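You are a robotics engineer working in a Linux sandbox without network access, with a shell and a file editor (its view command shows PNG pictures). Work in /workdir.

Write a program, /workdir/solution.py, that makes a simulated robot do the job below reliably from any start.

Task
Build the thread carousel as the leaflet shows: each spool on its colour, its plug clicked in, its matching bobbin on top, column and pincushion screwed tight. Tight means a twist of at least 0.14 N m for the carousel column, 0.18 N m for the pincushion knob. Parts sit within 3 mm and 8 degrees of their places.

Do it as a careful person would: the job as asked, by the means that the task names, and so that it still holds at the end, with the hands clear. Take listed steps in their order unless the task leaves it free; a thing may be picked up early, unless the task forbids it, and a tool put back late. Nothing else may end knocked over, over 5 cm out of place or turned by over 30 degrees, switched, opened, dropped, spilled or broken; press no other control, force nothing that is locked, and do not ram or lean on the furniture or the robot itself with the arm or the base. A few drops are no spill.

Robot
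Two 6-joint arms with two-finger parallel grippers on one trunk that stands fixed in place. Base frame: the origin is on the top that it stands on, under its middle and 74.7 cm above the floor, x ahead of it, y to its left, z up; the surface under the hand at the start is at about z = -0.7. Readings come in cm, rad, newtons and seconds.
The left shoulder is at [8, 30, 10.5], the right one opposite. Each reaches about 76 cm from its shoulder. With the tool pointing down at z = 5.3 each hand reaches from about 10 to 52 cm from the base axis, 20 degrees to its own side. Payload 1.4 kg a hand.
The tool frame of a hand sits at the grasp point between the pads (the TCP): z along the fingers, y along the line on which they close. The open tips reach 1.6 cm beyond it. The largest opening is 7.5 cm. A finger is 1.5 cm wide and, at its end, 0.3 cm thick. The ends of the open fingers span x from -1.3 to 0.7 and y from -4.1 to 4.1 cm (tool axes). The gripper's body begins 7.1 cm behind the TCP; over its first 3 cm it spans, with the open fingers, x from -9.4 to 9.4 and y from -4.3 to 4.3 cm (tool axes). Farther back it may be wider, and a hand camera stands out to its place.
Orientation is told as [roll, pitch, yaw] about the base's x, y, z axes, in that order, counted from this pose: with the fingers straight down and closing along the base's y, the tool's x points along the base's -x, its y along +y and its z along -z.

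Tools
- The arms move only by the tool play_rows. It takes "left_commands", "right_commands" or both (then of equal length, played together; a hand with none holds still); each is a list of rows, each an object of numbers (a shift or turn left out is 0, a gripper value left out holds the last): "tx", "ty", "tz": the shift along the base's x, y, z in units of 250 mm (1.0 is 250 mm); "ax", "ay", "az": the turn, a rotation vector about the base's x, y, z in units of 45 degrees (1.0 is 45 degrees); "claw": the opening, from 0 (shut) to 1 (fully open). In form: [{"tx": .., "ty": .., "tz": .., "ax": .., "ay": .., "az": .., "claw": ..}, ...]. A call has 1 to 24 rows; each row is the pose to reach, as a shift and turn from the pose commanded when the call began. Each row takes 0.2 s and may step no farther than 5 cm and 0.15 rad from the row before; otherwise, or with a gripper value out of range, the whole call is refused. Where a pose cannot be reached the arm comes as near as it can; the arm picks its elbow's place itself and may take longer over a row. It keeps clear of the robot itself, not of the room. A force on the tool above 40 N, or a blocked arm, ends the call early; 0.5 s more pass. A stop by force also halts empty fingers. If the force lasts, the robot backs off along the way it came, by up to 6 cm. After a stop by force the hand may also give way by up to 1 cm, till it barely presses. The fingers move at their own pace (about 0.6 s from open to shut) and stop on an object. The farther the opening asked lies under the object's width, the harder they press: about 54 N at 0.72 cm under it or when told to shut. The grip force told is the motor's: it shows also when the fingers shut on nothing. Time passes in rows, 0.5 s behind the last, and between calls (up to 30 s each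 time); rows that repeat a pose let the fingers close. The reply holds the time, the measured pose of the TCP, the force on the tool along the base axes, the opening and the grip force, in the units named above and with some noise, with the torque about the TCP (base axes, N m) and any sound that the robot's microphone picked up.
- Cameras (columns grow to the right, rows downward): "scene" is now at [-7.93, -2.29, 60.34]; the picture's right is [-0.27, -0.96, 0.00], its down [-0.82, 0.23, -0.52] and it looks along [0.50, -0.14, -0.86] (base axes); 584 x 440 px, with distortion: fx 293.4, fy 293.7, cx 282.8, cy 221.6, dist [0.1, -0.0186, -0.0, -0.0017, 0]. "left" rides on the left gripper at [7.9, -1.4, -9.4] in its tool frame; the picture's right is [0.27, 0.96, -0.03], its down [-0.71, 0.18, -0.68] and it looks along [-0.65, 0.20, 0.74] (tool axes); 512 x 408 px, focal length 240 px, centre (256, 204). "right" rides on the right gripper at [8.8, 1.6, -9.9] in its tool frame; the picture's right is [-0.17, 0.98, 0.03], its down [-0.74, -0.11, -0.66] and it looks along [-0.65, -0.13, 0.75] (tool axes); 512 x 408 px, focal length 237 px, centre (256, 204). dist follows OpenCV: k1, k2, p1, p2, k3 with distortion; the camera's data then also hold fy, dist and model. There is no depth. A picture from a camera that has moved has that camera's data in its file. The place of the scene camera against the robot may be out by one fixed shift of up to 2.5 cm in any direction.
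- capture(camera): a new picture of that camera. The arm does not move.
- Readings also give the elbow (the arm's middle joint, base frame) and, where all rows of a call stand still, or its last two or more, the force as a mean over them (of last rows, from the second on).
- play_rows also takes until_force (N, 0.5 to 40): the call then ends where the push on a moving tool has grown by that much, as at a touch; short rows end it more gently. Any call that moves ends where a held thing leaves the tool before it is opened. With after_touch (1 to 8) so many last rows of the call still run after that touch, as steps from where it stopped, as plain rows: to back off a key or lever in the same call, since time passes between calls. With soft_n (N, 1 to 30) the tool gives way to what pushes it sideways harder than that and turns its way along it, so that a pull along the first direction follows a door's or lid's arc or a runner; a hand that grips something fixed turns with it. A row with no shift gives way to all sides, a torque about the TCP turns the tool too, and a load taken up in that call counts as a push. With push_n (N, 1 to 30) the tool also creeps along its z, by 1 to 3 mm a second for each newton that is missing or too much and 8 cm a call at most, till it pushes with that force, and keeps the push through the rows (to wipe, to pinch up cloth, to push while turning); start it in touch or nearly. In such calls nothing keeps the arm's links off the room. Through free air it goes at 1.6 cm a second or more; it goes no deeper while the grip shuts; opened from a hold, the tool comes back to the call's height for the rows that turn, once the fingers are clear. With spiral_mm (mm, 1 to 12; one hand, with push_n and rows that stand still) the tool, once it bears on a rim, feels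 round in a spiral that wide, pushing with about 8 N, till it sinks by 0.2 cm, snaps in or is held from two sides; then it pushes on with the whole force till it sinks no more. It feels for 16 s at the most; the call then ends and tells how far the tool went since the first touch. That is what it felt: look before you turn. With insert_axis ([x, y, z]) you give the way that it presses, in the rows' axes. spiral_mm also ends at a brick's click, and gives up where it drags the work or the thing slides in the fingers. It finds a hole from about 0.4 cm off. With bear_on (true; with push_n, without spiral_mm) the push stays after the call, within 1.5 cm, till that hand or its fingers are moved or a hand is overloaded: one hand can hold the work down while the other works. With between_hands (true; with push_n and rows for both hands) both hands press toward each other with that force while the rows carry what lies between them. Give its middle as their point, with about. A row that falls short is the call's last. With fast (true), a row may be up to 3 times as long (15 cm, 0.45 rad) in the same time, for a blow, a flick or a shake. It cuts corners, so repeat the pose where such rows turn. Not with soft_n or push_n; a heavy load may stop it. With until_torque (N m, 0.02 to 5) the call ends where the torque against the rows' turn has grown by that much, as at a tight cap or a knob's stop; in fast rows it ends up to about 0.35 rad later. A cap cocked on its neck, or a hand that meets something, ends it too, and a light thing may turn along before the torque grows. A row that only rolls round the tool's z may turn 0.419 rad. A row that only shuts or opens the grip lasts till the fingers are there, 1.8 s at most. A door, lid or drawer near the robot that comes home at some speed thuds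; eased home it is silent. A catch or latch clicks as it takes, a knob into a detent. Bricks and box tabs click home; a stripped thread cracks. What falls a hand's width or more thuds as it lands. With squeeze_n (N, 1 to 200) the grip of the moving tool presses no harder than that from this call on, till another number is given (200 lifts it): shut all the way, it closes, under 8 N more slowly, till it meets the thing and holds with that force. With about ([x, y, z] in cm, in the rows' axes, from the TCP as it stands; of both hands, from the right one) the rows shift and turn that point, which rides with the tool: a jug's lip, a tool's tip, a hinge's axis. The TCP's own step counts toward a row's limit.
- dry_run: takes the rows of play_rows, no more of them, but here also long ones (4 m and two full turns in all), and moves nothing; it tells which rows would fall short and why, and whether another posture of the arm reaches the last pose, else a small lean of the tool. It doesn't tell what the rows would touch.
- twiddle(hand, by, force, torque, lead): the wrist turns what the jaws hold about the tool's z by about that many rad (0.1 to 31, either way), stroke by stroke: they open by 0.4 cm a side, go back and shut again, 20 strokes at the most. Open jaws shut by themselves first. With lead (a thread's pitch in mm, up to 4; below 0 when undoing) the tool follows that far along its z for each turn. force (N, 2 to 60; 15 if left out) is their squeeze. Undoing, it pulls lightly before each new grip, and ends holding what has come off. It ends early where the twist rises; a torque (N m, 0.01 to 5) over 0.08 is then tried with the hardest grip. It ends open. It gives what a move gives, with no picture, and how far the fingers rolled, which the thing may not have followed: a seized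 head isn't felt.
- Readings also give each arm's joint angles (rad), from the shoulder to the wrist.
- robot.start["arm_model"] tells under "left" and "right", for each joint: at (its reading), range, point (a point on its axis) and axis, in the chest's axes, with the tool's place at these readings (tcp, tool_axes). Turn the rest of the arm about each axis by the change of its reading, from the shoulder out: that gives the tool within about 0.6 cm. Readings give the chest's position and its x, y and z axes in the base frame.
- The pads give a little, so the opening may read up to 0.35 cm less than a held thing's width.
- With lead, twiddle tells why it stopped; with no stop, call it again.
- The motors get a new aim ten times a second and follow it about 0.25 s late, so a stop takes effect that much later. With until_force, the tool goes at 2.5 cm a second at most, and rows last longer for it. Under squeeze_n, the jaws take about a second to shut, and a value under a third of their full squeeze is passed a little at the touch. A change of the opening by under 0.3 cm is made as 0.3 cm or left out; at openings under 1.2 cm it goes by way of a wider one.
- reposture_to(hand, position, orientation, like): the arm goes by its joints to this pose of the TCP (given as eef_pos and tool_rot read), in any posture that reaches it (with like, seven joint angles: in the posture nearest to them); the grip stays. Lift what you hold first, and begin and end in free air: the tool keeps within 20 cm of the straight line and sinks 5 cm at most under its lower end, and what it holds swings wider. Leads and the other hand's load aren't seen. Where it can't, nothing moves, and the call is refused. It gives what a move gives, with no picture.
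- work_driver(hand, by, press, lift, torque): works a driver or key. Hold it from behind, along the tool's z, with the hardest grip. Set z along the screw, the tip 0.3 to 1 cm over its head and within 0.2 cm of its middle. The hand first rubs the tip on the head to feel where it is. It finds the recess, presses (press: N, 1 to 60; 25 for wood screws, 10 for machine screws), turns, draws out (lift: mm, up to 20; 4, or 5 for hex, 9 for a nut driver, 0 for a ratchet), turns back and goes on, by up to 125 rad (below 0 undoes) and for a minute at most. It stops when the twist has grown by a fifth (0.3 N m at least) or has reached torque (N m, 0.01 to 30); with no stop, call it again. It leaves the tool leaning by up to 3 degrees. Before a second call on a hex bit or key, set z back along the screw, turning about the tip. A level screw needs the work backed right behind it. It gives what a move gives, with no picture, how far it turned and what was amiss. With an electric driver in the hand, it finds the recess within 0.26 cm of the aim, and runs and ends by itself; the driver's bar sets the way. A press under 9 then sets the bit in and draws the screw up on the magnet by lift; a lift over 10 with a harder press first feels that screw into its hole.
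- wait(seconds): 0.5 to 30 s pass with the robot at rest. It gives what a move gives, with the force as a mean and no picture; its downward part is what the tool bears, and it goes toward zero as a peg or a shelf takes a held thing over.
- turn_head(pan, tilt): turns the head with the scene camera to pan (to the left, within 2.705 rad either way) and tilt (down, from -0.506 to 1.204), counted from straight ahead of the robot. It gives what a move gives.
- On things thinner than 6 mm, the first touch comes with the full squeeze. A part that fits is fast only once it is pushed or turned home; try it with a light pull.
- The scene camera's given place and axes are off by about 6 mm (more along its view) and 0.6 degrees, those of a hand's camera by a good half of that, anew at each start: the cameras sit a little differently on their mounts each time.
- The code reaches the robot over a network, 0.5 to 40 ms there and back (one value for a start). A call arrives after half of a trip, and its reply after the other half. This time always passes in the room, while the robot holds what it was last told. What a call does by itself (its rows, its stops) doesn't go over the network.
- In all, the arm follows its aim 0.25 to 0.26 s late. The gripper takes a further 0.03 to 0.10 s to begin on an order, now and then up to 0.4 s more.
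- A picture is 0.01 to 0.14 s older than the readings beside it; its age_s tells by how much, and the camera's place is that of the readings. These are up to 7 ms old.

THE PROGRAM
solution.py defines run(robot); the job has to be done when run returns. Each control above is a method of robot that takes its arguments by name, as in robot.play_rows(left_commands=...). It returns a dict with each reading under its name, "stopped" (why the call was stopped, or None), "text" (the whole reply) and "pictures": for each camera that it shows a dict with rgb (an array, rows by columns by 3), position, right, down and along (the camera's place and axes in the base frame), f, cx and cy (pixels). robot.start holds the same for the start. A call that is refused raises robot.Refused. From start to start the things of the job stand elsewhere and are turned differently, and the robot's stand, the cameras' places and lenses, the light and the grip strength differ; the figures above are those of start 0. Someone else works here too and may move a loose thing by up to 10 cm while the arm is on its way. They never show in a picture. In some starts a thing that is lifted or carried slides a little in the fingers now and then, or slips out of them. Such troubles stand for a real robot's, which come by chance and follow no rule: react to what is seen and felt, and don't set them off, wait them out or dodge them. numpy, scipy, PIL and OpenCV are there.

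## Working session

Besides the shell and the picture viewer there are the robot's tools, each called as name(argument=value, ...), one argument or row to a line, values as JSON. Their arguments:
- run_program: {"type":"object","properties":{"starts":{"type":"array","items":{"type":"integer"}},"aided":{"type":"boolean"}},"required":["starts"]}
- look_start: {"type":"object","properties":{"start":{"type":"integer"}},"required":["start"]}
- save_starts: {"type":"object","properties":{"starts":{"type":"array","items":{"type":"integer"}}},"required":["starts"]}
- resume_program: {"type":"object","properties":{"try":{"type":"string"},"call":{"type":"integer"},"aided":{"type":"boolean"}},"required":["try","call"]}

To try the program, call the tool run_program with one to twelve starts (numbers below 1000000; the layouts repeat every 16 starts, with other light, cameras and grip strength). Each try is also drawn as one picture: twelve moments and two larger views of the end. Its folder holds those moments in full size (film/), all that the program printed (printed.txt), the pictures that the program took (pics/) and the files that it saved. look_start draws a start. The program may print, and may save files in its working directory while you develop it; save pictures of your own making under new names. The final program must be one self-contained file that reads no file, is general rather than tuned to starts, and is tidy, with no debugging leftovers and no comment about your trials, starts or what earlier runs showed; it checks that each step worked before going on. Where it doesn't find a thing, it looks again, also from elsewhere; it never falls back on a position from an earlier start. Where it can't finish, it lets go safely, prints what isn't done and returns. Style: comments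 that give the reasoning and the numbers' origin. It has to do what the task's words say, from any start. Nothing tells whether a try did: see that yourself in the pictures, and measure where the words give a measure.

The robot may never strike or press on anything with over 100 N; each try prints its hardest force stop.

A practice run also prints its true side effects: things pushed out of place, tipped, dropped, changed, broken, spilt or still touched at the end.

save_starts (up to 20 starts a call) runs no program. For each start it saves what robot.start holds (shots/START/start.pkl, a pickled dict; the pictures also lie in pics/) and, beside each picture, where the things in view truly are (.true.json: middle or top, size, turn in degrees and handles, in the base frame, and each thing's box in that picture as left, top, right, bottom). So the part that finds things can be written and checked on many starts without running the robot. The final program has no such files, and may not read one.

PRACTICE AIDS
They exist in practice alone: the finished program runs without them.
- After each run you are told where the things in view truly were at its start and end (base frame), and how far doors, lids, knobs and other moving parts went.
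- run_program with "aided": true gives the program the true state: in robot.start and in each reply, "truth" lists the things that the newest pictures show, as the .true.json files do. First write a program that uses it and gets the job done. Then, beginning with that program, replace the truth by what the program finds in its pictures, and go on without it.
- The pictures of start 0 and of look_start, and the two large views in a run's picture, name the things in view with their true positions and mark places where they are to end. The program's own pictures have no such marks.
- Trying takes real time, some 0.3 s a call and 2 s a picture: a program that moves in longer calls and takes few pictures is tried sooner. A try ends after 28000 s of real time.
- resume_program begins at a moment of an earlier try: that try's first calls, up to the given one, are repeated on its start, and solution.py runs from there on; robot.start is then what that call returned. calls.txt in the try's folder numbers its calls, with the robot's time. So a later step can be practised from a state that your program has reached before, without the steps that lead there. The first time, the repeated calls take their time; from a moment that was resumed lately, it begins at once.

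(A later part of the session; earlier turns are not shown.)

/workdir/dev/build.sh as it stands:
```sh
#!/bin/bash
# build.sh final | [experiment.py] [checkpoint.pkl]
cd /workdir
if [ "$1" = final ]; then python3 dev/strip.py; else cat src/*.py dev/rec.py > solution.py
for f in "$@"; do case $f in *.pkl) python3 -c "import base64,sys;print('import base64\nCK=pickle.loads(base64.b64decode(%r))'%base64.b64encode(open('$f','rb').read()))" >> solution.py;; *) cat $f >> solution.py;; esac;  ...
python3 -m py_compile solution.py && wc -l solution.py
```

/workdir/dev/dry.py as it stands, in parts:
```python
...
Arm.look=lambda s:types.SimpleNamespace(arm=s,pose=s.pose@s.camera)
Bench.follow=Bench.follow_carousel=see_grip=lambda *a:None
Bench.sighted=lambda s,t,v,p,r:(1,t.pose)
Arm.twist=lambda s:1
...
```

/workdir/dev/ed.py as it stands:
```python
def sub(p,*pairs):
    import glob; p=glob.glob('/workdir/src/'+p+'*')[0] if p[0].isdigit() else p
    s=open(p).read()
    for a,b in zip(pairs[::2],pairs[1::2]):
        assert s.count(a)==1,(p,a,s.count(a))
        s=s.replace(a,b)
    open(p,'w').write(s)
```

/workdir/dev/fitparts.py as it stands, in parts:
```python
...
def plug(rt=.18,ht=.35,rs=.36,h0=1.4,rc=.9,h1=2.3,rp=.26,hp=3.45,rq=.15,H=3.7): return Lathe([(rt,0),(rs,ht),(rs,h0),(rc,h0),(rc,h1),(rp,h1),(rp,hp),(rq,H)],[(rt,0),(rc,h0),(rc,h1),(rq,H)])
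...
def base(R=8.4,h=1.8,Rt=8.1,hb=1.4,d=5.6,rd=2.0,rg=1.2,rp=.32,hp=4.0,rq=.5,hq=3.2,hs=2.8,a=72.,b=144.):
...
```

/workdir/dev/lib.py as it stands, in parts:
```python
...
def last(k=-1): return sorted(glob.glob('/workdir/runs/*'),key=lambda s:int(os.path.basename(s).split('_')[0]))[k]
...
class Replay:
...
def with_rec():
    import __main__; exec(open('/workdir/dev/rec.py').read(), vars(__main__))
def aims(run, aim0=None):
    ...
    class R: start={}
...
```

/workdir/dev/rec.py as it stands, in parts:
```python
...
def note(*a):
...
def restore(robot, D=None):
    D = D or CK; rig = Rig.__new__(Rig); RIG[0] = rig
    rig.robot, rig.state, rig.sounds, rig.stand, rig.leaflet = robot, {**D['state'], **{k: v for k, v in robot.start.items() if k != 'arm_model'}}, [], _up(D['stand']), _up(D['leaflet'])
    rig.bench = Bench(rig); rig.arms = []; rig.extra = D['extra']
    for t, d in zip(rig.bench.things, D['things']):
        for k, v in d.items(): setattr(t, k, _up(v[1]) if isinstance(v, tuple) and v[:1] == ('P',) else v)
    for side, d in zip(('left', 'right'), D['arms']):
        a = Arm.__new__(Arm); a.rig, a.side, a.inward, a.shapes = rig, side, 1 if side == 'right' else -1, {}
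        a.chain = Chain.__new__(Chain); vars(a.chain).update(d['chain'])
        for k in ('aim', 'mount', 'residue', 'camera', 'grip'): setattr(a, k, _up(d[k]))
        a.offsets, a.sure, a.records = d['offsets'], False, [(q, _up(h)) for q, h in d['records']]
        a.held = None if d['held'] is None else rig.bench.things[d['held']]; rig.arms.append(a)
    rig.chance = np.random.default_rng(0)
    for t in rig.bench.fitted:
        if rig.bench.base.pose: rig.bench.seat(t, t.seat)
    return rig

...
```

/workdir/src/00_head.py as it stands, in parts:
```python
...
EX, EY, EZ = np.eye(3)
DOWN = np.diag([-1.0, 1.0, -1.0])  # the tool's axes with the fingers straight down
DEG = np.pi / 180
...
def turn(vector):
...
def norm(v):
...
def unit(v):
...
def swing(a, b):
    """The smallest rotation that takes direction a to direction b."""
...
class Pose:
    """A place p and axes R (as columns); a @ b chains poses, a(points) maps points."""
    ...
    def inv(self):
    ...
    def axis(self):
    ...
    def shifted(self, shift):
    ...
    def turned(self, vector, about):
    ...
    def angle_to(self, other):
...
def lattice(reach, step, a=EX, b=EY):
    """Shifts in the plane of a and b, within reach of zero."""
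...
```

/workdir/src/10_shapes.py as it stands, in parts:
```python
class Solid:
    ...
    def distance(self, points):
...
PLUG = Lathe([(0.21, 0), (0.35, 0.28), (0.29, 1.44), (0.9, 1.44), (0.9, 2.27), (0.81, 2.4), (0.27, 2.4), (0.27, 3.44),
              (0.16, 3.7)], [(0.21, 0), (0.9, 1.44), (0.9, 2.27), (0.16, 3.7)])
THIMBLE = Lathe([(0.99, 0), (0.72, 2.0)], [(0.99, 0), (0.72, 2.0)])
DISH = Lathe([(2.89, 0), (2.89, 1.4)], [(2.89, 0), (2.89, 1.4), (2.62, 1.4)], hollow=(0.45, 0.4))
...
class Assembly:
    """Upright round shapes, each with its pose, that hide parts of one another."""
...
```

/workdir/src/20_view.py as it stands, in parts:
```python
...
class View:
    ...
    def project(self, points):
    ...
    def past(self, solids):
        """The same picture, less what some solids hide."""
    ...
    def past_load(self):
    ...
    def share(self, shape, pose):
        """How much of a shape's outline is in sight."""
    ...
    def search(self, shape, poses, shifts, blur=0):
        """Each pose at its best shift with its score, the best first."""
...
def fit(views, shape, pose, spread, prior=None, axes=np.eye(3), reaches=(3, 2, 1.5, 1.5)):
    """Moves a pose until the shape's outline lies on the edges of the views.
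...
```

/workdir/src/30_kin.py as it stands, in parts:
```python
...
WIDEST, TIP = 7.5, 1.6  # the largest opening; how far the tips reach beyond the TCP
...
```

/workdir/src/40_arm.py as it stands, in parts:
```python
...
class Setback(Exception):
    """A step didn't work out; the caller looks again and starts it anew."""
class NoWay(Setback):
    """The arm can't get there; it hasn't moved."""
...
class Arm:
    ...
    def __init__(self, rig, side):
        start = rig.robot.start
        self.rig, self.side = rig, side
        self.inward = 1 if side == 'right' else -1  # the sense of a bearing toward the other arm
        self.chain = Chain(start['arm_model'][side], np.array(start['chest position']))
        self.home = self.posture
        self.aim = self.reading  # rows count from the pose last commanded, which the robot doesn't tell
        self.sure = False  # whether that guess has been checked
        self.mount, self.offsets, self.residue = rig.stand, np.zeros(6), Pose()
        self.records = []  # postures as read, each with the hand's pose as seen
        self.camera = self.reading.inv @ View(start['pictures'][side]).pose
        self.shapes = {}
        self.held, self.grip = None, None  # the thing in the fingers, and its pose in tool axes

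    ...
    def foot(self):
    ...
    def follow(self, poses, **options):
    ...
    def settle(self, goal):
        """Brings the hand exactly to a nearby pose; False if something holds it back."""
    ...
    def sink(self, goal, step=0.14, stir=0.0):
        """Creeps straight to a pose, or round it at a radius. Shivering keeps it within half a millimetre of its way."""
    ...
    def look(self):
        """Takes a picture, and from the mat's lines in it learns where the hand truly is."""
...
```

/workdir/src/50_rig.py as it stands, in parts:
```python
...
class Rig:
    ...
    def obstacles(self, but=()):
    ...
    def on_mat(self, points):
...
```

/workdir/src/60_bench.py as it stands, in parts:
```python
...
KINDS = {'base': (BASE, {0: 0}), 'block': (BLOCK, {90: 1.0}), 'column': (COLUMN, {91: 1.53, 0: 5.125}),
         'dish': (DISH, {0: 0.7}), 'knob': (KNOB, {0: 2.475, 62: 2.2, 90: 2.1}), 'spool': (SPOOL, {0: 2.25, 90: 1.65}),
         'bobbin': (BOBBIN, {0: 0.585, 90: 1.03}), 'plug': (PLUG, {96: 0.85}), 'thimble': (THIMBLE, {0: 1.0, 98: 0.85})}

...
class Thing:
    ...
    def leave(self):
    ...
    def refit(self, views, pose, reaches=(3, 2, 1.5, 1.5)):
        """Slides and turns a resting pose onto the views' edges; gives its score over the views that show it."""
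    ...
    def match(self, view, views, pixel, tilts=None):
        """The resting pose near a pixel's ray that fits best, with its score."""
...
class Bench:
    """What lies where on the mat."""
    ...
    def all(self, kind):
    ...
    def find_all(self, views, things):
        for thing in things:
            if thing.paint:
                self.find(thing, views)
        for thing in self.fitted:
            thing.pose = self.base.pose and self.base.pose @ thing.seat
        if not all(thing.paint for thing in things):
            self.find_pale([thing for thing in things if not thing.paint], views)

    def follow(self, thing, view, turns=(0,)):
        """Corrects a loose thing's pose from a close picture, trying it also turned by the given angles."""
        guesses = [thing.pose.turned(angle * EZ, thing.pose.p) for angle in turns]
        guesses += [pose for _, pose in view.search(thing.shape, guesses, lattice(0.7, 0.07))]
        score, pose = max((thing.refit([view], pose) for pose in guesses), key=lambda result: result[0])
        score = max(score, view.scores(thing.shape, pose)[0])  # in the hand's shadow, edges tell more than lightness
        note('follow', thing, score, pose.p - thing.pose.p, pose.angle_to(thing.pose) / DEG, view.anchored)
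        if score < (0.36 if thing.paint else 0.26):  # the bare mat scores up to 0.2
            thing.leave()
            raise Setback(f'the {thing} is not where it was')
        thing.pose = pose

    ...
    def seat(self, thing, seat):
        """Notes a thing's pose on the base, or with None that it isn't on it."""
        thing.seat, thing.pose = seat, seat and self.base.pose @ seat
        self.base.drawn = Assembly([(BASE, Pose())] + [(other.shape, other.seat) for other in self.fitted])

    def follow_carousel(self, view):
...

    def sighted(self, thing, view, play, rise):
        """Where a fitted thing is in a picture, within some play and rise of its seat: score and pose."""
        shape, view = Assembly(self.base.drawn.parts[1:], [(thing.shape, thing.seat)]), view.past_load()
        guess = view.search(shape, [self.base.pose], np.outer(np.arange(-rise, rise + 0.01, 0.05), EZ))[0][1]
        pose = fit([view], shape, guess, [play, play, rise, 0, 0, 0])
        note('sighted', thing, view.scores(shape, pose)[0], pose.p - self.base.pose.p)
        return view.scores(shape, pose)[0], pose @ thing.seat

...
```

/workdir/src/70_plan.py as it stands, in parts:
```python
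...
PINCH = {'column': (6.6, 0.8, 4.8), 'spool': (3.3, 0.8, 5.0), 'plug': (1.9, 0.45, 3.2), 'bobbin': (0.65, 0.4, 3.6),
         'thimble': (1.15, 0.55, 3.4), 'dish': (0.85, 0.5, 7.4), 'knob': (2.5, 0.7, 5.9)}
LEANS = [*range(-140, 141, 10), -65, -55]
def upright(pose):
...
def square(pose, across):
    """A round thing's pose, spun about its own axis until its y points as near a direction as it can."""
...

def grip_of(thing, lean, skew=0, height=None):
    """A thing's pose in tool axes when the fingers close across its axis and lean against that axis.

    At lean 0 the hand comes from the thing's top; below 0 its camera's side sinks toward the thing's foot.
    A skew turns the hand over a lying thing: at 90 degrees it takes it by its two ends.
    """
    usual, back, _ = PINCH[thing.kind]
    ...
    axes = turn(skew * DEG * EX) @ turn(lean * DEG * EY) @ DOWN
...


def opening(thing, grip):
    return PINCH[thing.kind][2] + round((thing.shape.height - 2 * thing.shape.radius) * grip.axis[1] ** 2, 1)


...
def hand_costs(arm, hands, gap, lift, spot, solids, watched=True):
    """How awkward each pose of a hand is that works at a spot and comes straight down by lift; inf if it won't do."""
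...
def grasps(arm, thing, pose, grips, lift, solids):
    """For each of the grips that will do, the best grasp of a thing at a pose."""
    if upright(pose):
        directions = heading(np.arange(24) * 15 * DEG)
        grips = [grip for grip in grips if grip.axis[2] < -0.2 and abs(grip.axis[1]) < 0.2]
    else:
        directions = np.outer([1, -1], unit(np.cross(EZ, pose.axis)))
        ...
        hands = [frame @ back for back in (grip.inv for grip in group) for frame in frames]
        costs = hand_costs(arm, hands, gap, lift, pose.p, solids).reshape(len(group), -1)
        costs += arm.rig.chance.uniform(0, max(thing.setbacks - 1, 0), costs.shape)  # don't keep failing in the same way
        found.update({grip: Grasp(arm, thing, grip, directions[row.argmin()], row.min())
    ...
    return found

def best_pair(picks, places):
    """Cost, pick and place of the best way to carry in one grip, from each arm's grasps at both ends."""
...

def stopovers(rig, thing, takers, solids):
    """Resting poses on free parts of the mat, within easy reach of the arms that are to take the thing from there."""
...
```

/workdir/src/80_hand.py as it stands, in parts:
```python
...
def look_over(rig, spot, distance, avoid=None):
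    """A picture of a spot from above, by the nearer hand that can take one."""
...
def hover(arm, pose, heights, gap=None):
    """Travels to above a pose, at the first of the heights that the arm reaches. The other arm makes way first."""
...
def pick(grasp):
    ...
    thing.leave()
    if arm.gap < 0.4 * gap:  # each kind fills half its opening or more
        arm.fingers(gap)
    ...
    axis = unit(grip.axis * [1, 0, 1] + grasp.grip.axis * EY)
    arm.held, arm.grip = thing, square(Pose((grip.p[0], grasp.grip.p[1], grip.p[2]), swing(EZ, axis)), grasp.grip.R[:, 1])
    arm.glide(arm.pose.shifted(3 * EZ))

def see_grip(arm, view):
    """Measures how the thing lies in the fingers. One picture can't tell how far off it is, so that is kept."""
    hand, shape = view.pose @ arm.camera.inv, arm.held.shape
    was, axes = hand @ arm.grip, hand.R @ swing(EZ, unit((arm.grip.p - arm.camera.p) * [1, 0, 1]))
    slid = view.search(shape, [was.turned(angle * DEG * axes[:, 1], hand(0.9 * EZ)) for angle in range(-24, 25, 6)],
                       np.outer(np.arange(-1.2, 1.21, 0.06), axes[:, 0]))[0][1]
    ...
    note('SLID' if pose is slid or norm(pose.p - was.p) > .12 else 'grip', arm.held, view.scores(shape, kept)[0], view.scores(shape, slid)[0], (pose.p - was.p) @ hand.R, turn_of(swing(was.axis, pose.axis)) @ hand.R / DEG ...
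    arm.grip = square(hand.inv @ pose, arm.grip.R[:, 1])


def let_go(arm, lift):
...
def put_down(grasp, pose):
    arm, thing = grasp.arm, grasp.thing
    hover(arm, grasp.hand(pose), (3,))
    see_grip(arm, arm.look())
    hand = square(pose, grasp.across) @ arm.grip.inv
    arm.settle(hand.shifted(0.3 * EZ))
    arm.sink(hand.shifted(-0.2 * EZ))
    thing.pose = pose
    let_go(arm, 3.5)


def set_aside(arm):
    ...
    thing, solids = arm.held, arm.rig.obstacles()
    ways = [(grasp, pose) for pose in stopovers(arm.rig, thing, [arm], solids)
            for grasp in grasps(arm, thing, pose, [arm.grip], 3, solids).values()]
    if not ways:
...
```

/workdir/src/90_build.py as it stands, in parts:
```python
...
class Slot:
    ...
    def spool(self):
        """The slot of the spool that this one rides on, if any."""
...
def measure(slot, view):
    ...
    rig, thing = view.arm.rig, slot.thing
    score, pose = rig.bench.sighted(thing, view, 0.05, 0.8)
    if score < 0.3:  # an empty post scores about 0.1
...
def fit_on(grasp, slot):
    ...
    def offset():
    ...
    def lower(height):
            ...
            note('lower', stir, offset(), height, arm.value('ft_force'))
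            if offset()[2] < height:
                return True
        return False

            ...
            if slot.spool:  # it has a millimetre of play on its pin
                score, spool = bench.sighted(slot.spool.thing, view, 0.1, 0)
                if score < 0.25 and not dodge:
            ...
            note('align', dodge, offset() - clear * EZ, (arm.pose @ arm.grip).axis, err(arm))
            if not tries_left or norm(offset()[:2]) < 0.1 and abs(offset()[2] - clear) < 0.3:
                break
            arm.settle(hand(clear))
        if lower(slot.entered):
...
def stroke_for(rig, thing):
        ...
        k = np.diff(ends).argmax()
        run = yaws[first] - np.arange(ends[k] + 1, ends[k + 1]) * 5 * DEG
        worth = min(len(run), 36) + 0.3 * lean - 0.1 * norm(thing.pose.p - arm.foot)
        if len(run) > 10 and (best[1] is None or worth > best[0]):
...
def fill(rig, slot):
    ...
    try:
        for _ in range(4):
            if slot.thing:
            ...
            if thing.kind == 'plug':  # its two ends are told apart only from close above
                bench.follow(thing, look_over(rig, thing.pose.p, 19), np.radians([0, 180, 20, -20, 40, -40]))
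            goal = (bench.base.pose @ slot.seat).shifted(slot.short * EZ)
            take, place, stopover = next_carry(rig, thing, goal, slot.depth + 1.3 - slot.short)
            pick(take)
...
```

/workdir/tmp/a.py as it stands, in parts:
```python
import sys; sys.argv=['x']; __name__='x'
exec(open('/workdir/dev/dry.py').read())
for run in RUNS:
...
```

```bash
cd /workdir && python3 - <<'E'
exec(open('dev/ed.py').read())
s=open('src/70_plan.py').read()
a=s.index('def grip_of'); b=s.index('def opening')
s=s[:a]+'''def grounded(thing, pose):
    """A pose raised or lowered until the thing just touches the mat."""
    radii, heights = thing.shape.profile.T
    return Pose((*pose.p[:2], (radii * norm(pose.axis[:2]) - heights * pose.axis[2]).max()), pose.R)


def grip_of(thing, lean, height=None):
    """A thing's pose in tool axes when the fingers close across its axis and lean against that axis.

    At lean 0 the hand comes from the thing's top; below 0 its camera's side sinks toward the thing's foot.
    """
    usual, back, _ = PINCH[thing.kind]
    aside = 0.15 + np.clip(lean / 80, -0.35, 0.35) * (thing.shape.height < 1.5)  # flat things go in the tips' low corner
    return (Pose(thing.shape.at(height or usual), turn(lean * DEG * EY) @ DOWN) @ Pose((aside, 0, back - TIP))).inv


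def rough_grips(plug):
    """Grips of a lying plug from any side, to fetch it out of a corner. The pads may turn it as they close."""
    frame = square(plug.pose, np.cross(EZ, plug.pose.axis))
    hands = [Pose(frame(PLUG.at(PINCH['plug'][0])), turn(yaw * DEG * EZ) @ turn(lean * DEG * EY) @ DOWN)
             for yaw in range(0, 360, 10) for lean in range(-40, 41, 10)]
    grips = [(hand @ Pose((0.15, 0, 0.35 - TIP))).inv @ frame for hand in hands]
    return sorted(grips, key=lambda grip: opening(plug, grip))


'''+s[b:]
s=s.replace("""        grips = [grip for grip in grips if grip.axis[2] < -0.2 and abs(grip.axis[1]) < 0.2]
""","""        grips = [grip for grip in grips if grip.axis[2] * pose.axis[2] < -0.2]
""")
a=s.index('def stopovers')
s=s[:a]+'''def stopovers(rig, thing, start, takers, solids):
    """Poses like a given one on free parts of the mat, within easy reach of the arms that are to take it from there."""
    spots = rig.stand(lattice(60, 3) + 12 * EX) * [1, 1, 0]
    spots = spots[rig.on_mat(spots) & (rig.stand.inv(spots)[:, 0] > 11) & (np.abs(rig.stand.inv(spots)[:, 1]) < 42)]
    size = max(thing.shape.radius, thing.shape.height / 2 * (not upright(start)))
    room = np.min([solid.distance(spots + 0.5 * EZ) for solid in solids[1:]], 0) - size
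    poses = []
    for arm in takers:
        far = np.maximum(norm(spots - arm.other.foot) - 42, 0) * (norm(start.p - arm.foot) > 50)
        worth = np.minimum(room, 7) - 0.2 * np.abs(norm(spots - arm.foot) - 29) - 0.3 * far - 0.05 * norm(spots - start.p)
        worth[room < 2.5] = -np.inf
        for _ in range(7):
            spot = spots[worth.argmax()]
            if worth.max() > -np.inf:
                worth[norm(spots - spot) < 7] = -np.inf
                pose = grounded(thing, Pose(spot, start.R))
                poses += [pose.turned(yaw * DEG * EZ, spot) for yaw in range(0, 1 if abs(pose.axis[2]) > 0.99 else 360, 20)]
    return poses


def next_carry(rig, thing, goal=None, lift=0):
    """The next carry on a thing's way to a goal: the pick, the place, and the stopover (None if it goes straight).

    A stopover on the mat hands it to the other arm, or turns it so that one grip can then stand it up.
    Without a goal, it just gets the thing out of the way.
    """
    solids, start = rig.obstacles([thing]), thing.pose
    grips = [grip_of(thing, lean) for lean in LEANS if upright(start) or abs(lean) >= 20]

    def at(pose, choices=(grips, grips), lift=4):
        return [grasps(arm, thing, pose, choice, lift, solids) if pose else {} for arm, choice in zip(rig.arms, choices)]

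    picks, places = at(start), at(goal, lift=lift)
    best = (*best_pair(picks, places), None)
    if best[0] > (2.6 if upright(start) else 3.4):  # else two carries can't be the easier way
        if thing.kind == 'plug' and all(grasp.cost > 2 for pick in picks for grasp in pick.values()):
            for pick, rough in zip(picks, at(start, [rough_grips(thing)] * 2)):
                pick.update({grasp.grip: grasp for grasp in sorted(rough.values(), key=lambda grasp: grasp.cost)[:12]})
        able = [arm for arm, pick in zip(rig.arms, picks) if pick]
        poses = stopovers(rig, thing, start, able and ([arm for arm, place in zip(rig.arms, places) if place] or able), solids)
        if goal and start.axis[2] < 0.9 and thing.kind not in ('plug', 'column'):
            # It has fallen over. So near the mat a hand can turn it by 80 degrees; from 20 it tips upright by itself.
            hinge = unit(np.cross(start.axis, EZ) + 1e-3 * EY)
            poses += stopovers(rig, thing, start.turned(min(np.arccos(start.axis[2]), 80 * DEG) * hinge, start.p), able, solids)
        for pose in poses:
            onward = min(best_pair(at(pose, places), places)[0], 20 - 15 * pose.axis[2])  # a second stopover may help
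            if onward + 1.2 < best[0]:
                cost, pick, place = best_pair(picks, at(pose, picks))
                best = min(best, (0.7 * cost + onward + 0.5, pick, place, pose), key=lambda way: way[0])
    note('plan', thing, best[0], *(best[1] and (best[1].arm.side, best[1].cost, best[2].cost, np.arctan2(best[1].grip.axis[0], -best[1].grip.axis[2]) / DEG, best[1].grip.axis[1]) or ()), best[3] and best[3].p)
    return best[1] and best[1:]


def make_room(rig, thing):
    """A carry that takes a loose part away from beside a thing that no hand can get at."""
    near = [other for other in rig.bench.things if other.kind in PINCH and other.pose and not other.seat and other is not thing]
    for other in sorted(near, key=lambda other: norm(other.pose.p - thing.pose.p) - other.pose.p[2])[:2]:
        carry = norm(other.pose.p - thing.pose.p) < 9 and next_carry(rig, other)
        if carry:
            return carry
    raise NoWay(f'neither hand can carry the {thing}')
'''
s=s.replace("""        costs = hand_costs(arm, hands, gap, lift, pose.p, solids).reshape(len(group), -1)
""","""        costs = hand_costs(arm, hands, gap, lift, pose.p, solids).reshape(len(group), -1) + 2 * min(abs(group[0].axis[1]), 0.6)
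""")
open('src/70_plan.py','w').write(s)

sub('80',"if arm.gap < 0.4 * gap:  # each kind fills half its opening or more","if arm.gap < 0.3 * PINCH[thing.kind][2]:",
"""    arm.held, arm.grip = thing, square(Pose((grip.p[0], grasp.grip.p[1], grip.p[2]), swing(EZ, axis)), grasp.grip.R[:, 1])
""","""    arm.held = thing
    arm.grip = arm.first_grip = Pose((grip.p[0], grasp.grip.p[1], grip.p[2]), swing(grasp.grip.axis, axis) @ grasp.grip.R)
""",
"""    hand, shape = view.pose @ arm.camera.inv, arm.held.shape
""","""    hand, shape, view = view.pose @ arm.camera.inv, arm.held.shape, view.past(arm.rig.bench.solids())
""",
"""    slid = view.search(shape, [was""","""    if view.share(shape, was) < 0.3:
        return
    slid = view.search(shape, [was""",
"""    arm.grip = square(hand.inv @ pose, arm.grip.R[:, 1])
""","""    arm.grip = hand.inv @ Pose(pose.p, swing(was.axis, pose.axis) @ was.R)
""",
"""    hover(arm, grasp.hand(pose), (3,))
    see_grip(arm, arm.look())
    hand = square(pose, grasp.across) @ arm.grip.inv
    arm.settle(hand.shifted(0.3 * EZ))
    arm.sink(hand.shifted(-0.2 * EZ))
    thing.pose = pose
    let_go(arm, 3.5)
""","""    hand = grasp.hand(pose)
    hover(arm, hand, (3,))
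    see_grip(arm, arm.look())
    hand = grounded(thing, hand @ arm.grip) @ arm.grip.inv
    arm.settle(hand.shifted(0.3 * EZ))
    arm.sink(hand.shifted(-0.2 * EZ))
    thing.pose, tipped = pose, abs(pose.axis[2] - thing.last.axis[2]) > 0.1
    let_go(arm, 3.5)
    if tipped:
        thing.leave()
""",
"""stopovers(arm.rig, thing, [arm], solids)
            for grasp in grasps(arm, thing, pose, [arm.grip], 3, solids).values()]""","""stopovers(arm.rig, thing, thing.last, [arm], solids)
            for grasp in grasps(arm, thing, pose, [arm.planned], 3, solids).values()]""",
"""    arm.held = thing
    arm.grip = arm.first_grip = Pose""","""    arm.held, arm.planned = thing, grasp.grip
    arm.grip = Pose""")
sub('40',"self.held, self.grip = None, None  # the thing in the fingers, and its pose in tool axes","self.held, self.grip, self.planned = None, None, None  # the thing in the fingers; its pose in tool axes, true and meant")
sub('dev/rec.py',"a.offsets, a.sure,","a.planned = a.grip; a.offsets, a.sure,")
sub('60',"""    def follow(self, thing, view, turns=(0,)):
        \"\"\"Corrects a loose thing's pose from a close picture, trying it also turned by the given angles.\"\"\"
        guesses = [thing.pose.turned(angle * EZ, thing.pose.p) for angle in turns]
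        guesses += [pose for _, pose in view.search(thing.shape, guesses, lattice(0.7, 0.07))]
        score, pose = max((thing.refit([view], pose) for pose in guesses), key=lambda result: result[0])
""","""    def follow(self, thing, view, trust=0.12):
        \"\"\"Corrects a loose thing's pose from a close picture. A quite different pose has to score higher by trust.\"\"\"
        view = view.past(self.solids([thing]))
        guesses = [thing.pose, view.search(thing.shape, [thing.pose], lattice(0.7, 0.07))[0][1]]
        score, pose = max((thing.refit([view], pose) for pose in guesses), key=lambda result: result[0])
        if score + 3 * trust < 1:
            fresh = thing.match(view, [view], view.project(thing.pose.p))
            score, pose = fresh if fresh[0] > max(score + trust, 0.45) else (score, pose)
""",
"""        guess = view.search(shape, [self.base.pose], np.outer(np.arange(-rise, rise + 0.01, 0.05), EZ))[0][1]
        pose = fit([view], shape, guess, [play, play, rise, 0, 0, 0])
""","""        guess = view.search(shape, [self.base.pose], np.outer(np.arange(0, rise + 0.01, 0.05), EZ))[0][1]
        pose = fit([view], shape, guess, [play, play, min(rise, 0.1), 0, 0, 0])
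""",
"""    def sighted(self, thing, view, play, rise):
        \"\"\"Where a fitted thing is in a picture, within some play and rise of its seat: score and pose.\"\"\"
        shape, view = Assembly(self.base.drawn.parts[1:], [(thing.shape, thing.seat)]), view.past_load()
""","""    def sighted(self, thing, seat, view, play, rise):
        \"\"\"Where a fitted thing is in a picture, within some play and rise of a seat: score and pose.\"\"\"
        own = [(thing.shape, seat)]
        shape = Assembly([(other.shape, other.seat) for other in self.fitted if other is not thing] + own, own)
        view = view.past_load()
""","pose @ thing.seat\n\n    def disc","pose @ seat\n\n    def disc",
"'dish': (DISH, {0: 0.7})","'dish': (DISH, {0: 0.7, 180: 0.7})","(THIMBLE, {0: 1.0, 98: 0.85})","(THIMBLE, {0: 1.0, 98: 0.85, 180: 1.0})")
s=open('src/90_build.py').read().replace("rig.bench.sighted(thing, view, 0.05, 0.8)","rig.bench.sighted(thing, slot.seat, view, 0.05, slot.depth)"); open('src/90_build.py','w').write(s)
sub('90',"bench.sighted(slot.spool.thing, view, 0.1, 0)","bench.sighted(slot.spool.thing, slot.spool.seat, view, 0.1, 0)",
"""            if offset()[2] < height:
                return True
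""","""            if norm(offset()[:2]) > 0.8:
                raise Setback(f'the {thing} has gone down beside its post')
            if offset()[2] < height:
                return True
""",
"""            if not tries_left or norm(offset()[:2]) < 0.1 and abs(offset()[2] - clear) < 0.3:
                break
""","""            if arm.pose.angle_to(hand(clear)) > 0.1:  # it has turned in the fingers
                if hand_costs(arm, [hand(slot.short)], arm.gap + 1.6, clear, seat.p, arm.rig.obstacles())[0] == np.inf:
                    raise Setback(f'the {thing} has turned too far in the fingers')
            elif not tries_left or norm(offset()[:2]) < 0.1 and abs(offset()[2] - clear) < 0.3:
                break
""",
"""        run = yaws[first] - np.arange(ends[k] + 1, ends[k + 1]) * 5 * DEG
""","""        run = yaws[first] - np.arange(ends[k] + 1, ends[k + 1] - 3) * 5 * DEG  # the last 15 degrees are for tightening
""",
"for _ in range(4):","for _ in range(6):",
"look_over(rig, thing.pose.p, 19), np.radians([0, 180, 20, -20, 40, -40]))","look_over(rig, thing.pose.p, 19), trust=0)",
"slot.depth + 1.3 - slot.short)","slot.depth + 1.3 - slot.short) or make_room(rig, thing)")
sub('dev/dry.py',"Bench.follow=Bench.follow_carousel=see_grip=lambda *a:None","Bench.follow=Bench.follow_carousel=see_grip=lambda *a,**k:None","lambda s,t,v,p,r:","lambda s,t,*a:")
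E
grep -n -B1 -A22 '^class Assembly' src/10*; export OMP_NUM_THREADS=1 OPENBLAS_NUM_THREADS=1
(timeout 560 python3 dev/dry.py 3 1 11 > tmp/d1.txt 2>&1 &  timeout 560 python3 dev/dry.py 8 13 14 > tmp/d2.txt 2>&1; wait); cut -c1-520 tmp/d1.txt tmp/d2.txt
```

```text
141-
142:class Assembly:
143-    """Upright round shapes, each with its pose, that hide parts of one another."""
144-    least_seen = 0.15
145-
146-    def __init__(self, parts, drawn=None):
147-        self.parts, self.drawn = parts, drawn or parts
148-
149-    def outline(self, eye, grain):
150-        lines = []
151-        for shape, pose in self.drawn:
152-            points, tangents = shape.outline(pose.inv(eye), grain)
153-            points, seen = pose(points), np.ones(len(points), bool)
154-            way = eye - points + 1e-9
155-            for solid in (s for other, place in self.parts if place is not pose for s in other.solids(place)):
156-                # Of the stretch of the sight line at the cylinder's height, the point nearest its axis.
157-                start = solid.pose.p - points
158-                ends = np.sort(np.clip([(start[:, 2] + k * (solid.half[1] - 0.1)) / way[:, 2] for k in (1, -1)], 0.01, 1), 0)
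159-                share = np.clip((start * way)[:, :2].sum(1) / norm(way[:, :2]) ** 2, *ends)
160-                seen &= (ends[0] == ends[1]) | (norm((share[:, None] * way - start)[:, :2]) > solid.half[0])
161-            lines.append((points[seen], tangents[seen] @ pose.R.T))
162-        return joined(lines)
L1 rygb 724s cpu32 co1.8r60 Sl-10/210 sp1.1r-10 sp1.4l-20 sp1.1l-10 sp1.2l-10 pl2.9r-110> pl1.7l60 pl3.0r-110> pl1.7l-60 pl3.1r90> pl1.7r-60 pl2.3r60 bo1.1l-20 bo1.0l-20 bo1.0l-10 bo1.0l-10 th1.9r20 di1.0r-20 kn0.9r-20 Sl-10/170
L3 rygb 706s cpu38 co1.7r-65 Sl-10/170 sp1.5l-10 sp1.6l-10 sp1.6l20 sp1.1l-30 pl4.7r95s-66>(2.1,1.6) pl1.6r-60 pl5.5r-86s16>(3.2,1.2) pl2.0r-60 pl3.9r60> pl2.1l-65 pl2.1l60 bo1.2l-20 bo1.5l-20 bo1.2l-20 bo1.0l-20 th1.1l-30 di1.1r-30 kn1.3r-30 Sl-20/120
L11 rygb 736s cpu46 co3.4r70 Sr0/220 sp1.1r-20 sp1.5r-30 sp1.2r-10 sp2.9r-40> sp1.0r-10 pl4.7r126s16> pl1.8r-60 pl3.3r-100> pl1.9r-60 pl3.0r-110> pl1.9l60 pl1.8r60 bo1.2l-20 bo1.5l-20 bo1.2l-20 bo0.9r-10 th1.2r20 di1.0r-20 kn1.1r-20 Sr-10/185
L8 rygb 738s cpu33 co3.6r-110> co1.5r-65 Sr-10/175 sp1.4r-30 sp2.8l-10> sp1.7r-10 sp1.7l-40 sp1.5l-30 pl5.1r103s81>(2.4,1.7) pl1.8r-60 pl3.6r-110> pl2.5l-65 pl3.0r60(0.8,2.2) pl1.8r-60 bo2.1r-40 bo1.8r-20 bo1.7l-30 bo1.1r-20 th1.2r-30 di1.0r-20 kn2.7r-20(2.2,0.6) Sr-20/125
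L13 rygb 733s cpu36 co1.7r-65 Sr-10/210 sp1.4r-10 sp1.7l-40 sp1.2l-20 sp1.6l-30 pl1.9r-65 pl3.3r90> pl2.1l-60 pl2.9r-110> pl1.8l-60 pl6.0r137s23>(3.4,1.8) pl1.8r-60 bo2.4l-10> bo1.3r-20 bo1.2r-20 bo1.1l-20 bo1.4l-30 th1.2r-30 di0.9r-20 kn1.2r-20 Sr-20/140
L14 rygb 712s cpu28 co2.0r60 Sl-10/160 sp1.1r-30 sp2.0l-10 sp2.4l30 sp1.4l-30 pl3.0r110> pl1.6r-60 pl3.0r-100> pl1.8r-65 pl2.5l60 P1.6 pl3.1r100> pl1.8l-60 bo1.1l-20 bo1.4l-20 bo2.1r-30 bo1.3l-20 th1.1l-30 di1.3r-30 kn1.0l-30 Sl-20/120
```

```bash
cd /workdir && dev/build.sh && cat > dev/s <<'E'
#!/usr/bin/env python3
"""only the unusual notes of runs"""
import sys,re,glob
for r in sys.argv[1:]:
  for d in sorted(glob.glob(f'/workdir/runs/{r}*')):
    print('==',d.split('/')[-1]); slot=''; al=0
    for l in open(d+'/notes.txt'):
        l=re.sub(r' +',' ',l.strip()).replace('[ ','[').replace(' ]',']').replace('np.float64','').replace('array',''); m=re.match(r'\[(\d+) (\d+)s\] (.*)',l)
        if not m: print(l[:160]); continue
        n,t,b=m.groups(); w=b.split(); f=[float(x) for x in re.findall(r'-?\d+\.?\d*(?:e-?\d+)?',b)]; k=w[0]; show=False
        if k=='CHECKPOINT': slot=' '.join(w[2:])
        elif k=='plan': show=not f or f[0]>4 or 'inf' in b
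        elif k=='grip': show=f[0]<.4 or max(map(abs,f[5:8]))>4
        elif k=='align': show=f[0]!=0 and f[0]!=al or len(f)>9 and max(map(abs,f[7:10]))>.22; al=f[0]
        elif k=='lower': show=f[3]>f[4]+.1 and not f[0] or max(abs(f[1]),abs(f[2]))>.4
        elif k=='height': show=f[0]<.45
        elif k=='follow': show=f[0]<.42 or max(map(abs,f[1:3]))>.4 or f[4]>12 or 'False' in b
        elif k=='carousel': show=f[0]<.55 or 'False' in b and max(map(abs,f[1:4]))>.4
        elif k=='sighted': show=f[0]<.4
        elif k=='at': show=max(map(abs,f))>.3
        elif k=='push': show=f[0]>25
        elif k=='reply': show="'snap'" not in b and 'torque grew' not in b and 'dry_run' not in b
        elif k in('gap','press','stroke','turned'): pass
        elif k=='tighten': show=f[0]>.55
        elif k=='UNSETTLED': show=max(map(abs,f))>.3
        else: show=True
        if show: print(n,re.sub(r'(\.\d\d)\d+',r'\1',re.sub(r'\b0\.','.',b))[:130], '@'+slot if k in('align','lower','carousel','UNSETTLED','at','reply') else '')
E
chmod +x dev/s
```

```text
2137 solution.py
```

run_program(
  starts=[19,29,24],
  aided=true,
)

```text
start 19: the program ran to its end; ended at 1581 s after 981 calls; force stops 0; side effects: none; picture: runs/026_start19/film.png
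truly, at the start (base frame, cm): carousel base middle [34.8, 1.0, 1.9], turned -100.0 degrees; red silk spool middle [40.1, 13.0, 2.0], turned 145.0 degrees; red silk bobbin middle [39.7, 28.0, 0.3], turned -157.0 degrees; yellow silk spool middle [35.7, 33.9, 2.0], turned -101.0 degrees; yellow silk bobbin middle [57.4, 24.1, 0.3], turned 153.0 degrees; green silk spool middle [33.1, 15.3, 2.0], turned 161.0 degrees; green silk bobbin middle [45.6, 21.7, 0.3], turned -158.0 degrees; blue silk spool middle [30.2, 36.2, 2.0], turned 152.0 degrees; blue silk bobbin middle [26.3, 18.0, 0.3], turned 136.0 degrees; quilting thimble middle [22.0, -5.2, 0.8], turned -128.0 degrees; brass dish middle [42.7, -35.7, 0.4], turned 148.0 degrees; bobbin plug middle [47.0, -27.7, 0.6], turned -53.0 degrees; bobbin plug middle [23.3, 13.0, 0.6], turned 109.0 degrees; bobbin plug middle [45.9, -8.8, 0.6], turned -148.0 degrees; bobbin plug middle [10.9, -19.6, 0.6], turned -148.0 degrees; carousel column middle [19.7, -15.2, 1.3], turned -88.0 degrees
truly, at the end (base frame, cm): carousel base middle [34.8, 1.0, 1.9], turned -100.0 degrees; red silk spool middle [32.2, -4.0, 4.0], turned 75.0 degrees; red silk bobbin middle [32.2, -4.0, 7.8], turned 173.0 degrees; yellow silk spool middle [38.7, -3.0, 4.0], turned -115.0 degrees; yellow silk bobbin middle [38.8, -3.0, 7.8], turned 153.0 degrees; green silk spool middle [39.8, 3.4, 4.0], turned 160.0 degrees; green silk bobbin middle [39.8, 3.4, 7.8], turned 142.0 degrees; blue silk spool middle [34.0, 6.5, 4.0], turned 51.0 degrees; blue silk bobbin middle [34.0, 6.5, 7.8], turned 90.0 degrees; quilting thimble middle [29.2, 1.9, 2.8], turned -67.0 degrees; brass dish middle [34.8, 1.0, 11.2], turned -153.0 degrees; bobbin plug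 middle [34.0, 6.5, 6.7], turned 151.0 degrees; bobbin plug middle [39.8, 3.4, 6.7], turned 102.0 degrees; bobbin plug middle [32.2, -4.0, 6.7], turned -146.0 degrees; bobbin plug middle [38.7, -3.0, 6.7], turned -90.0 degrees; carousel column middle [34.8, 1.0, 6.9], turned -132.0 degrees
Setback: the red plug has not clicked in.
Setback: a short move would turn the hand farther than was planned.
Setback: a short move would turn the hand farther than was planned.
Setback: a short move would turn the hand farther than was planned.
Setback: a short move would turn the hand farther than was planned.
Setback: the carousel is not where it was.
Setback: a short move would turn the hand farther than was planned.
Setback: a short move would turn the hand farther than was planned.
The carousel is built.
real 1630 in calls 1517 cpu 115 calls 981

start 29: the program ran to its end; ended at 1107 s after 790 calls; force stops 0; side effects: none; picture: runs/026_start29/film.png
truly, at the start (base frame, cm): carousel base middle [39.1, -9.4, 1.5], turned -10.0 degrees; red silk spool middle [25.7, -0.7, 1.5], turned 77.0 degrees; red silk bobbin middle [37.7, 30.3, -0.1], turned 77.0 degrees; yellow silk spool middle [37.0, 8.7, 1.5], turned -128.0 degrees; yellow silk bobbin middle [19.7, 5.2, -0.1], turned -125.0 degrees; green silk spool middle [42.1, 24.0, 1.5], turned -129.0 degrees; green silk bobbin middle [42.7, 36.9, -0.1], turned -140.0 degrees; blue silk spool middle [19.8, 19.5, 1.5], turned 86.0 degrees; blue silk bobbin middle [30.1, 19.3, -0.1], turned 74.0 degrees; quilting thimble middle [14.5, 1.8, 0.4], turned 67.0 degrees; bobbin plug middle [46.0, -27.1, 0.1], turned -53.0 degrees; bobbin plug middle [44.8, -31.6, 0.1], turned -42.0 degrees; bobbin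 plug middle [14.3, -6.6, 0.1], turned -73.0 degrees; bobbin plug middle [13.0, -28.9, 0.1], turned -137.0 degrees; carousel column middle [13.6, -13.5, 0.8], turned -7.0 degrees; pincushion knob middle [17.6, -22.2, 1.7], turned -2.0 degrees
truly, at the end (base frame, cm): carousel base middle [39.1, -9.4, 1.5], turned -10.0 degrees; red silk spool middle [44.1, -12.0, 3.5], turned 32.0 degrees; red silk bobbin middle [37.7, 30.3, -0.1], turned 77.0 degrees; yellow silk spool middle [43.1, -5.6, 3.5], turned 161.0 degrees; yellow silk bobbin middle [19.7, 5.2, -0.1], turned -125.0 degrees; green silk spool middle [36.7, -4.4, 3.5], turned -174.0 degrees; blue silk spool middle [33.6, -10.2, 3.5], turned 69.0 degrees; blue silk bobbin middle [30.1, 19.3, -0.1], turned 74.0 degrees; quilting thimble middle [14.5, 1.8, 0.4], turned 67.0 degrees; brass dish middle [29.2, -50.4, 0.0], turned 49.0 degrees; bobbin plug middle [27.0, -21.1, 0.1], turned -166.0 degrees; bobbin plug middle [15.0, -3.0, 0.1], turned -77.0 degrees; bobbin plug middle [13.0, -28.9, 0.1], turned -137.0 degrees; carousel column middle [39.1, -9.4, 6.4], turned 167.0 degrees; pincushion knob middle [17.6, -22.2, 1.7], turned -2.0 degrees; plug block middle [32.7, -28.4, 0.3], turned -142.0 degrees
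Setback: the carousel is not where it was.
Setback: the carousel is not where it was.
Setback: the carousel is not where it was.
Setback: the carousel is not where it was.
Setback: the carousel is not where it was.
Setback: the red spool does not show in its place.
Setback: the red spool does not show in its place.
Setback: the carousel is not where it was.
Setback: the red spool does not show in its place.
Setback: the carousel is not where it was.
Setback: the red spool does not show in its place.
Setback: the red spool sits too high.
Setback: the red spool sits too high.
Setback: the red spool sits too high.
Setback: the red spool sits too high.
Setback: the red spool sits too high.
Stopped: the red spool sits too high.
Not done: red spool, red plug, yellow plug, green plug, blue plug, red bobbin, yellow bobbin, green bobbin, blue bobbin, thimble, dish, knob.
real 761 in calls 689 cpu 74 calls 790

start 24: the program ran to its end; ended at 42 s after 39 calls; force stops 0; side effects: none; picture: runs/026_start24/film.png
truly, at the start (base frame, cm): carousel base middle [40.1, -13.5, 2.0], turned -70.0 degrees; red silk spool middle [35.3, 7.0, 2.1], turned -26.0 degrees; red silk bobbin middle [45.8, 13.6, 0.4], turned -114.0 degrees; yellow silk spool middle [33.6, 13.4, 2.1], turned 74.0 degrees; yellow silk bobbin middle [34.4, -3.0, 0.4], turned -26.0 degrees; green silk spool middle [46.7, 7.5, 2.1], turned 86.0 degrees; green silk bobbin middle [35.4, 27.4, 0.4], turned 116.0 degrees; blue silk spool middle [20.6, 21.1, 2.1], turned 180.0 degrees; blue silk bobbin middle [14.4, 8.2, 0.4], turned 114.0 degrees; quilting thimble middle [23.3, -19.4, 0.9], turned -60.0 degrees; brass dish middle [39.1, -43.5, 0.5], turned 108.0 degrees; bobbin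 plug middle [34.6, -29.1, 0.7], turned -144.0 degrees; bobbin plug middle [59.5, -36.2, 0.7], turned 26.0 degrees; bobbin plug middle [27.9, -25.5, 0.7], turned -66.0 degrees; bobbin plug middle [19.7, -27.8, 0.7], turned 138.0 degrees; carousel column middle [55.1, -25.6, 1.4], turned 40.0 degrees
truly, at the end (base frame, cm): carousel base middle [40.1, -13.5, 2.0], turned -70.0 degrees; red silk spool middle [35.3, 7.0, 2.1], turned -26.0 degrees; red silk bobbin middle [45.8, 13.6, 0.4], turned -114.0 degrees; yellow silk spool middle [33.6, 13.4, 2.1], turned 74.0 degrees; yellow silk bobbin middle [34.4, -3.0, 0.4], turned -26.0 degrees; green silk spool middle [46.7, 7.5, 2.1], turned 86.0 degrees; blue silk spool middle [20.6, 21.1, 2.1], turned 180.0 degrees; blue silk bobbin middle [14.4, 8.2, 0.4], turned 114.0 degrees; quilting thimble middle [23.3, -19.4, 0.9], turned -60.0 degrees; brass dish middle [39.1, -43.5, 0.5], turned 108.0 degrees; bobbin plug middle [34.6, -29.1, 0.7], turned -144.0 degrees; bobbin plug middle [59.5, -36.2, 0.7], turned 26.0 degrees; bobbin plug middle [27.9, -25.5, 0.7], turned -66.0 degrees; bobbin plug middle [19.7, -27.8, 0.7], turned 138.0 degrees; carousel column middle [55.1, -25.6, 1.4], turned 40.0 degrees; pincushion knob middle [53.1, -12.5, 2.3], turned 170.0 degrees
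Stopped: the left arm finds no free way.
Not done: column, red spool, yellow spool, green spool, blue spool, red plug, yellow plug, green plug, blue plug, red bobbin, yellow bobbin, green bobbin, blue bobbin, thimble, dish, knob.
real 26 in calls 21 cpu 6 calls 39
```

```bash
cd /workdir && dev/s 026_start19 | head -70; tail -5 runs/026_start24/notes.txt | cut -c1-250; tail -6 runs/026_start24/calls.txt | cut -c1-100
```

```text
== 026_start19
71 SLID column .33 .43 [-.69 .02 .03] [.09 -18.83 -.15] 2.79 
71 align 0 [.47 1.09 2.94] [-.15 -.25 .96] [.48 .82 -.4] @column
74 SLID column .39 .48 [.57 . .41] [.39 .19 -.34] 2.79 
74 align 0 [.1 .21 -.43] [-.01 -.01 1.] [.5 .73 .05] @column
76 UNSETTLED [-.17 .04 -.36] @column
77 align 0 [-.25 -.09 -.43] [.01 .01 1.] [.47 .78 .06] @column
79 UNSETTLED [-.15 -.14 -.39] @column
80 align 0 [-.28 -.18 -.4] [.01 .01 1.] [.43 .68 .02] @column
81 lower 0 [.08 .4 1.04] .8 [-2.4, -.9, -1.0] @column
82 lower .25 [.28 .52 1.03] .8 [-3.6, -2.2, -1.1] @column
84 UNSETTLED [-.03 -.09 -.39] @column
85 align .2 [.03 -.4 -.31] [.01 .01 1.] [.28 .48 -.06] @column
87 UNSETTLED [-. -.07 -.33] @column
88 align .2 [.01 -.1 -.34] [. . 1.] [.29 .41 -.04] @column
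90 UNSETTLED [-.1 -.06 -.43] @column
91 align .2 [-.15 -.09 -.43] [.01 .01 1.] [.29 .46 -.04] @column
94 align .2 [-.14 -.18 -.33] [.01 .01 1.] [.21 .42 -.05] @column
162 tighten .62 [.13, .09, .59] [-5. -4. 8. 14. -8. 81.] 
261 UNSETTLED [.24 -.07 .36] @red plug
314 push 27 .4 [-1.7, -.7, 22.0] [-.23 -.34 -.71] [] 
315 push 31 .4 [-1.7, -1.9, 24.8] [-.28 -.45 -.9] [] 
319 SETBACK the red plug has not clicked in 
338 follow plug .83 [.04 .09 -.] 177.93 True 
338 plan plug 5.10 right 2.09 1.61 94.94 -.91 [13.14 -8.66 .94] 
351 SLID plug -.10 .10 [-.65 .01 -.5] [10.72 4.98 -.63] 1.76 
353 UNSETTLED [.13 .05 .34] @yellow plug
360 follow plug .81 [.12 -.17 -.09] 45.73 True 
414 push 27 .4 [-3.0, -2.2, 21.5] [-.23 -.41 -.66] [] 
415 push 31 .42 [-1.0, -1.2, 24.7] [-.33 -.71 -1.27] ['snap'] 
427 follow plug .53 [.56 1.1 .] 168.62 True 
427 SETBACK a short move would turn the hand farther than was planned 
466 follow plug .77 [-.16 .98 -.] 171.61 True 
466 SETBACK a short move would turn the hand farther than was planned 
471 follow plug .84 [-.58 -1.07 -.] 169.26 True 
476 follow plug .71 [.4 .82 -.] 172.73 True 
476 SETBACK a short move would turn the hand farther than was planned 
485 follow plug .72 [.19 -.97 .] 170.39 True 
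492 follow plug .71 [-.16 .98 -.] 169.81 True 
492 SETBACK a short move would turn the hand farther than was planned 
500 follow plug .79 [-.45 -.83 .] 172.69 True 
516 carousel .4 [-.19 -.14 .03] [-.37 .02 -.59] True @green plug
516 sighted green spool .39 [. .02 .] 
516 align 0 [.01 .37 .19] [-.01 .03 1.] [-.06 -.44 -.14] @green plug
519 carousel .39 [-.01 .02 .03] [-.28 -.05 -.18] False @green plug
519 SETBACK the carousel is not where it was 
526 SEEK base 1 ((.74), ([34.03, 5.03, .]), ([-., ., 1.])) [33.84 4.91 .] 
538 follow plug .71 [.18 -.96 .] 169.86 True 
546 follow plug .70 [-.17 .86 -.] 172.11 True 
546 SETBACK a short move would turn the hand farther than was planned 
569 carousel .44 [.18 .03 -.04] [.51 .14 -.84] True @green plug
569 sighted green spool .35 [-.02 .05 -.] 
596 follow plug .72 [.2 -.86 .] 173.80 True 
604 follow plug .72 [-.2 .83 -.] 173.33 True 
604 SETBACK a short move would turn the hand farther than was planned 
610 follow plug .76 [.2 -.84 .] 174.65 True 
610 plan plug 4.30 left .53 .95 70.0 .0 [15.46 13.06 .94] 
633 plan plug 4.41 left 1.19 3.22 -70.0 .0 None 
712 UNSETTLED [-.02 .11 -.32] @yellow bobbin
811 UNSETTLED [-.11 -.22 -.32] @dish
814 UNSETTLED [-.05 -.11 -.36] @dish
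817 UNSETTLED [-.16 -.1 -.35] @dish
836 SLID knob .73 .82 [.11 -. .09] [-.16 -.05 .09] 4.07 
34 37.8 s dry_run
35 39.8 s play_rows
36 39.8 s capture
37 39.9 s dry_run
38 41.5 s play_rows
39 41.5 s capture
```

```bash
cd /workdir && dev/s 026_start29 | head -44
```

```text
== 026_start29
101 SEEK plug 14 None None 
115 carousel .0 [. -.8 .] [. . .] False @column
115 SETBACK the carousel is not where it was 
122 SEEK base 1 ((.45), ([39.09, -9.2 , -.]), ([., ., 1.])) [39.09 -9.22 .] 
147 carousel .0 [. -.8 .] [. . .] False @column
147 SETBACK the carousel is not where it was 
198 SEEK base 15 ((.74), ([39.1 , -9.21, .]), ([., -., 1.])) [39.09 -9.2 -.] 
220 carousel .0 [. -.8 .] [. . .] True @column
220 SETBACK the carousel is not where it was 
224 SEEK base 1 ((.47), ([39.1, -9.2, -.]), ([., ., 1.])) [39.1 -9.21 .] 
244 carousel .0 [. -.8 .] [. . .] False @column
244 SETBACK the carousel is not where it was 
291 SEEK base 14 ((.68), ([39.1 , -9.21, .]), ([., ., 1.])) [39.1 -9.2 -.] 
312 carousel .0 [. -.8 .] [. . .] False @column
312 SETBACK the carousel is not where it was 
366 SEEK base 16 ((.71), ([39.1 , -9.21, .]), ([., ., 1.])) [39.1 -9.21 .] 
390 carousel .49 [.03 . .] [. . -.06] True @column
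395 UNSETTLED [-.19 -.21 -.37] @column
396 align 0 [-.2 -.31 -.39] [.01 .01 1.] [.27 .07 .02] @column
398 UNSETTLED [-.13 -.17 -.39] @column
399 align 0 [-.18 -.25 -.41] [.01 .01 1.] [.24 -.01 .03] @column
400 lower 0 [.3 .03 1.11] .8 [.5, .4, 4.4] @column
401 lower .25 [.48 .18 1.11] .8 [.6, .1, 2.7] @column
404 align .2 [-.39 -.21 -.22] [.01 .01 1.] [.05 .02 .04] @column
406 UNSETTLED [-.27 -.16 -.46] @column
409 UNSETTLED [-.13 -.1 -.41] @column
414 lower 0 [.45 .11 1.09] .8 [3.6, 3.6, 3.6] @column
415 lower .25 [.46 .18 1.08] .8 [-2.7, -2.5, .0] @column
417 UNSETTLED [-.18 -.17 -.4] @column
418 align -.2 [.09 -.04 -.39] [.01 .01 1.] [-.03 .04 .01] @column
420 UNSETTLED [-.22 -.15 -.4] @column
423 UNSETTLED [-.15 -.03 -.38] @column
426 UNSETTLED [-.15 -.18 -.35] @column
490 tighten .67 [-.03, -.08, .64] [-5. -19. 17. 17. 15. 85.] 
591 grip blue spool .69 .74 [.04 . .02] [-.09 -4.62 -.05] 3.19 
605 follow plug .40 [-.01 .04 -.] .41 True 
614 carousel .52 [.03 -.37 .08] [-.91 -.2 .43] False @red plug
614 sighted red spool .0 [. . .] 
614 SETBACK the red spool does not show in its place 
618 SLID plug .46 .59 [-.1 .01 -.08] [.9 3.13 -1.96] 1.67 
624 sighted red spool .0 [. . .] 
665 sighted red spool .0 [. . .] 
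665 SETBACK the red spool does not show in its place 
```

```bash
cd /workdir && R=runs/026_start19; grep -E '^\[(5[6-9]|6[0-9]) ' $R/notes.txt | sed 's/  */ /g' | cut -c1-130;  python3 dev/mont.py $(ls $R/v006*| tail -1) $R/v0071.jpg $R/v0074.jpg $R/v0471.jpg $R/v0476.jpg $R/v0492.jpg $R/v0516.jpg $R/v0351.jpg -c 4 -s 0.7 --crop 230 0 800 560
```

```text
[60 70s] follow column 0.838 [-0.01 -0.01 0. ] 0.248 True
[63 76s] follow column 0.824 [0.02 0.01 0. ] 0.067 True
[64 78s] at grasp [-0.03 -0.02 -0.01]
[65 79s] gap 2.77 53.2
```

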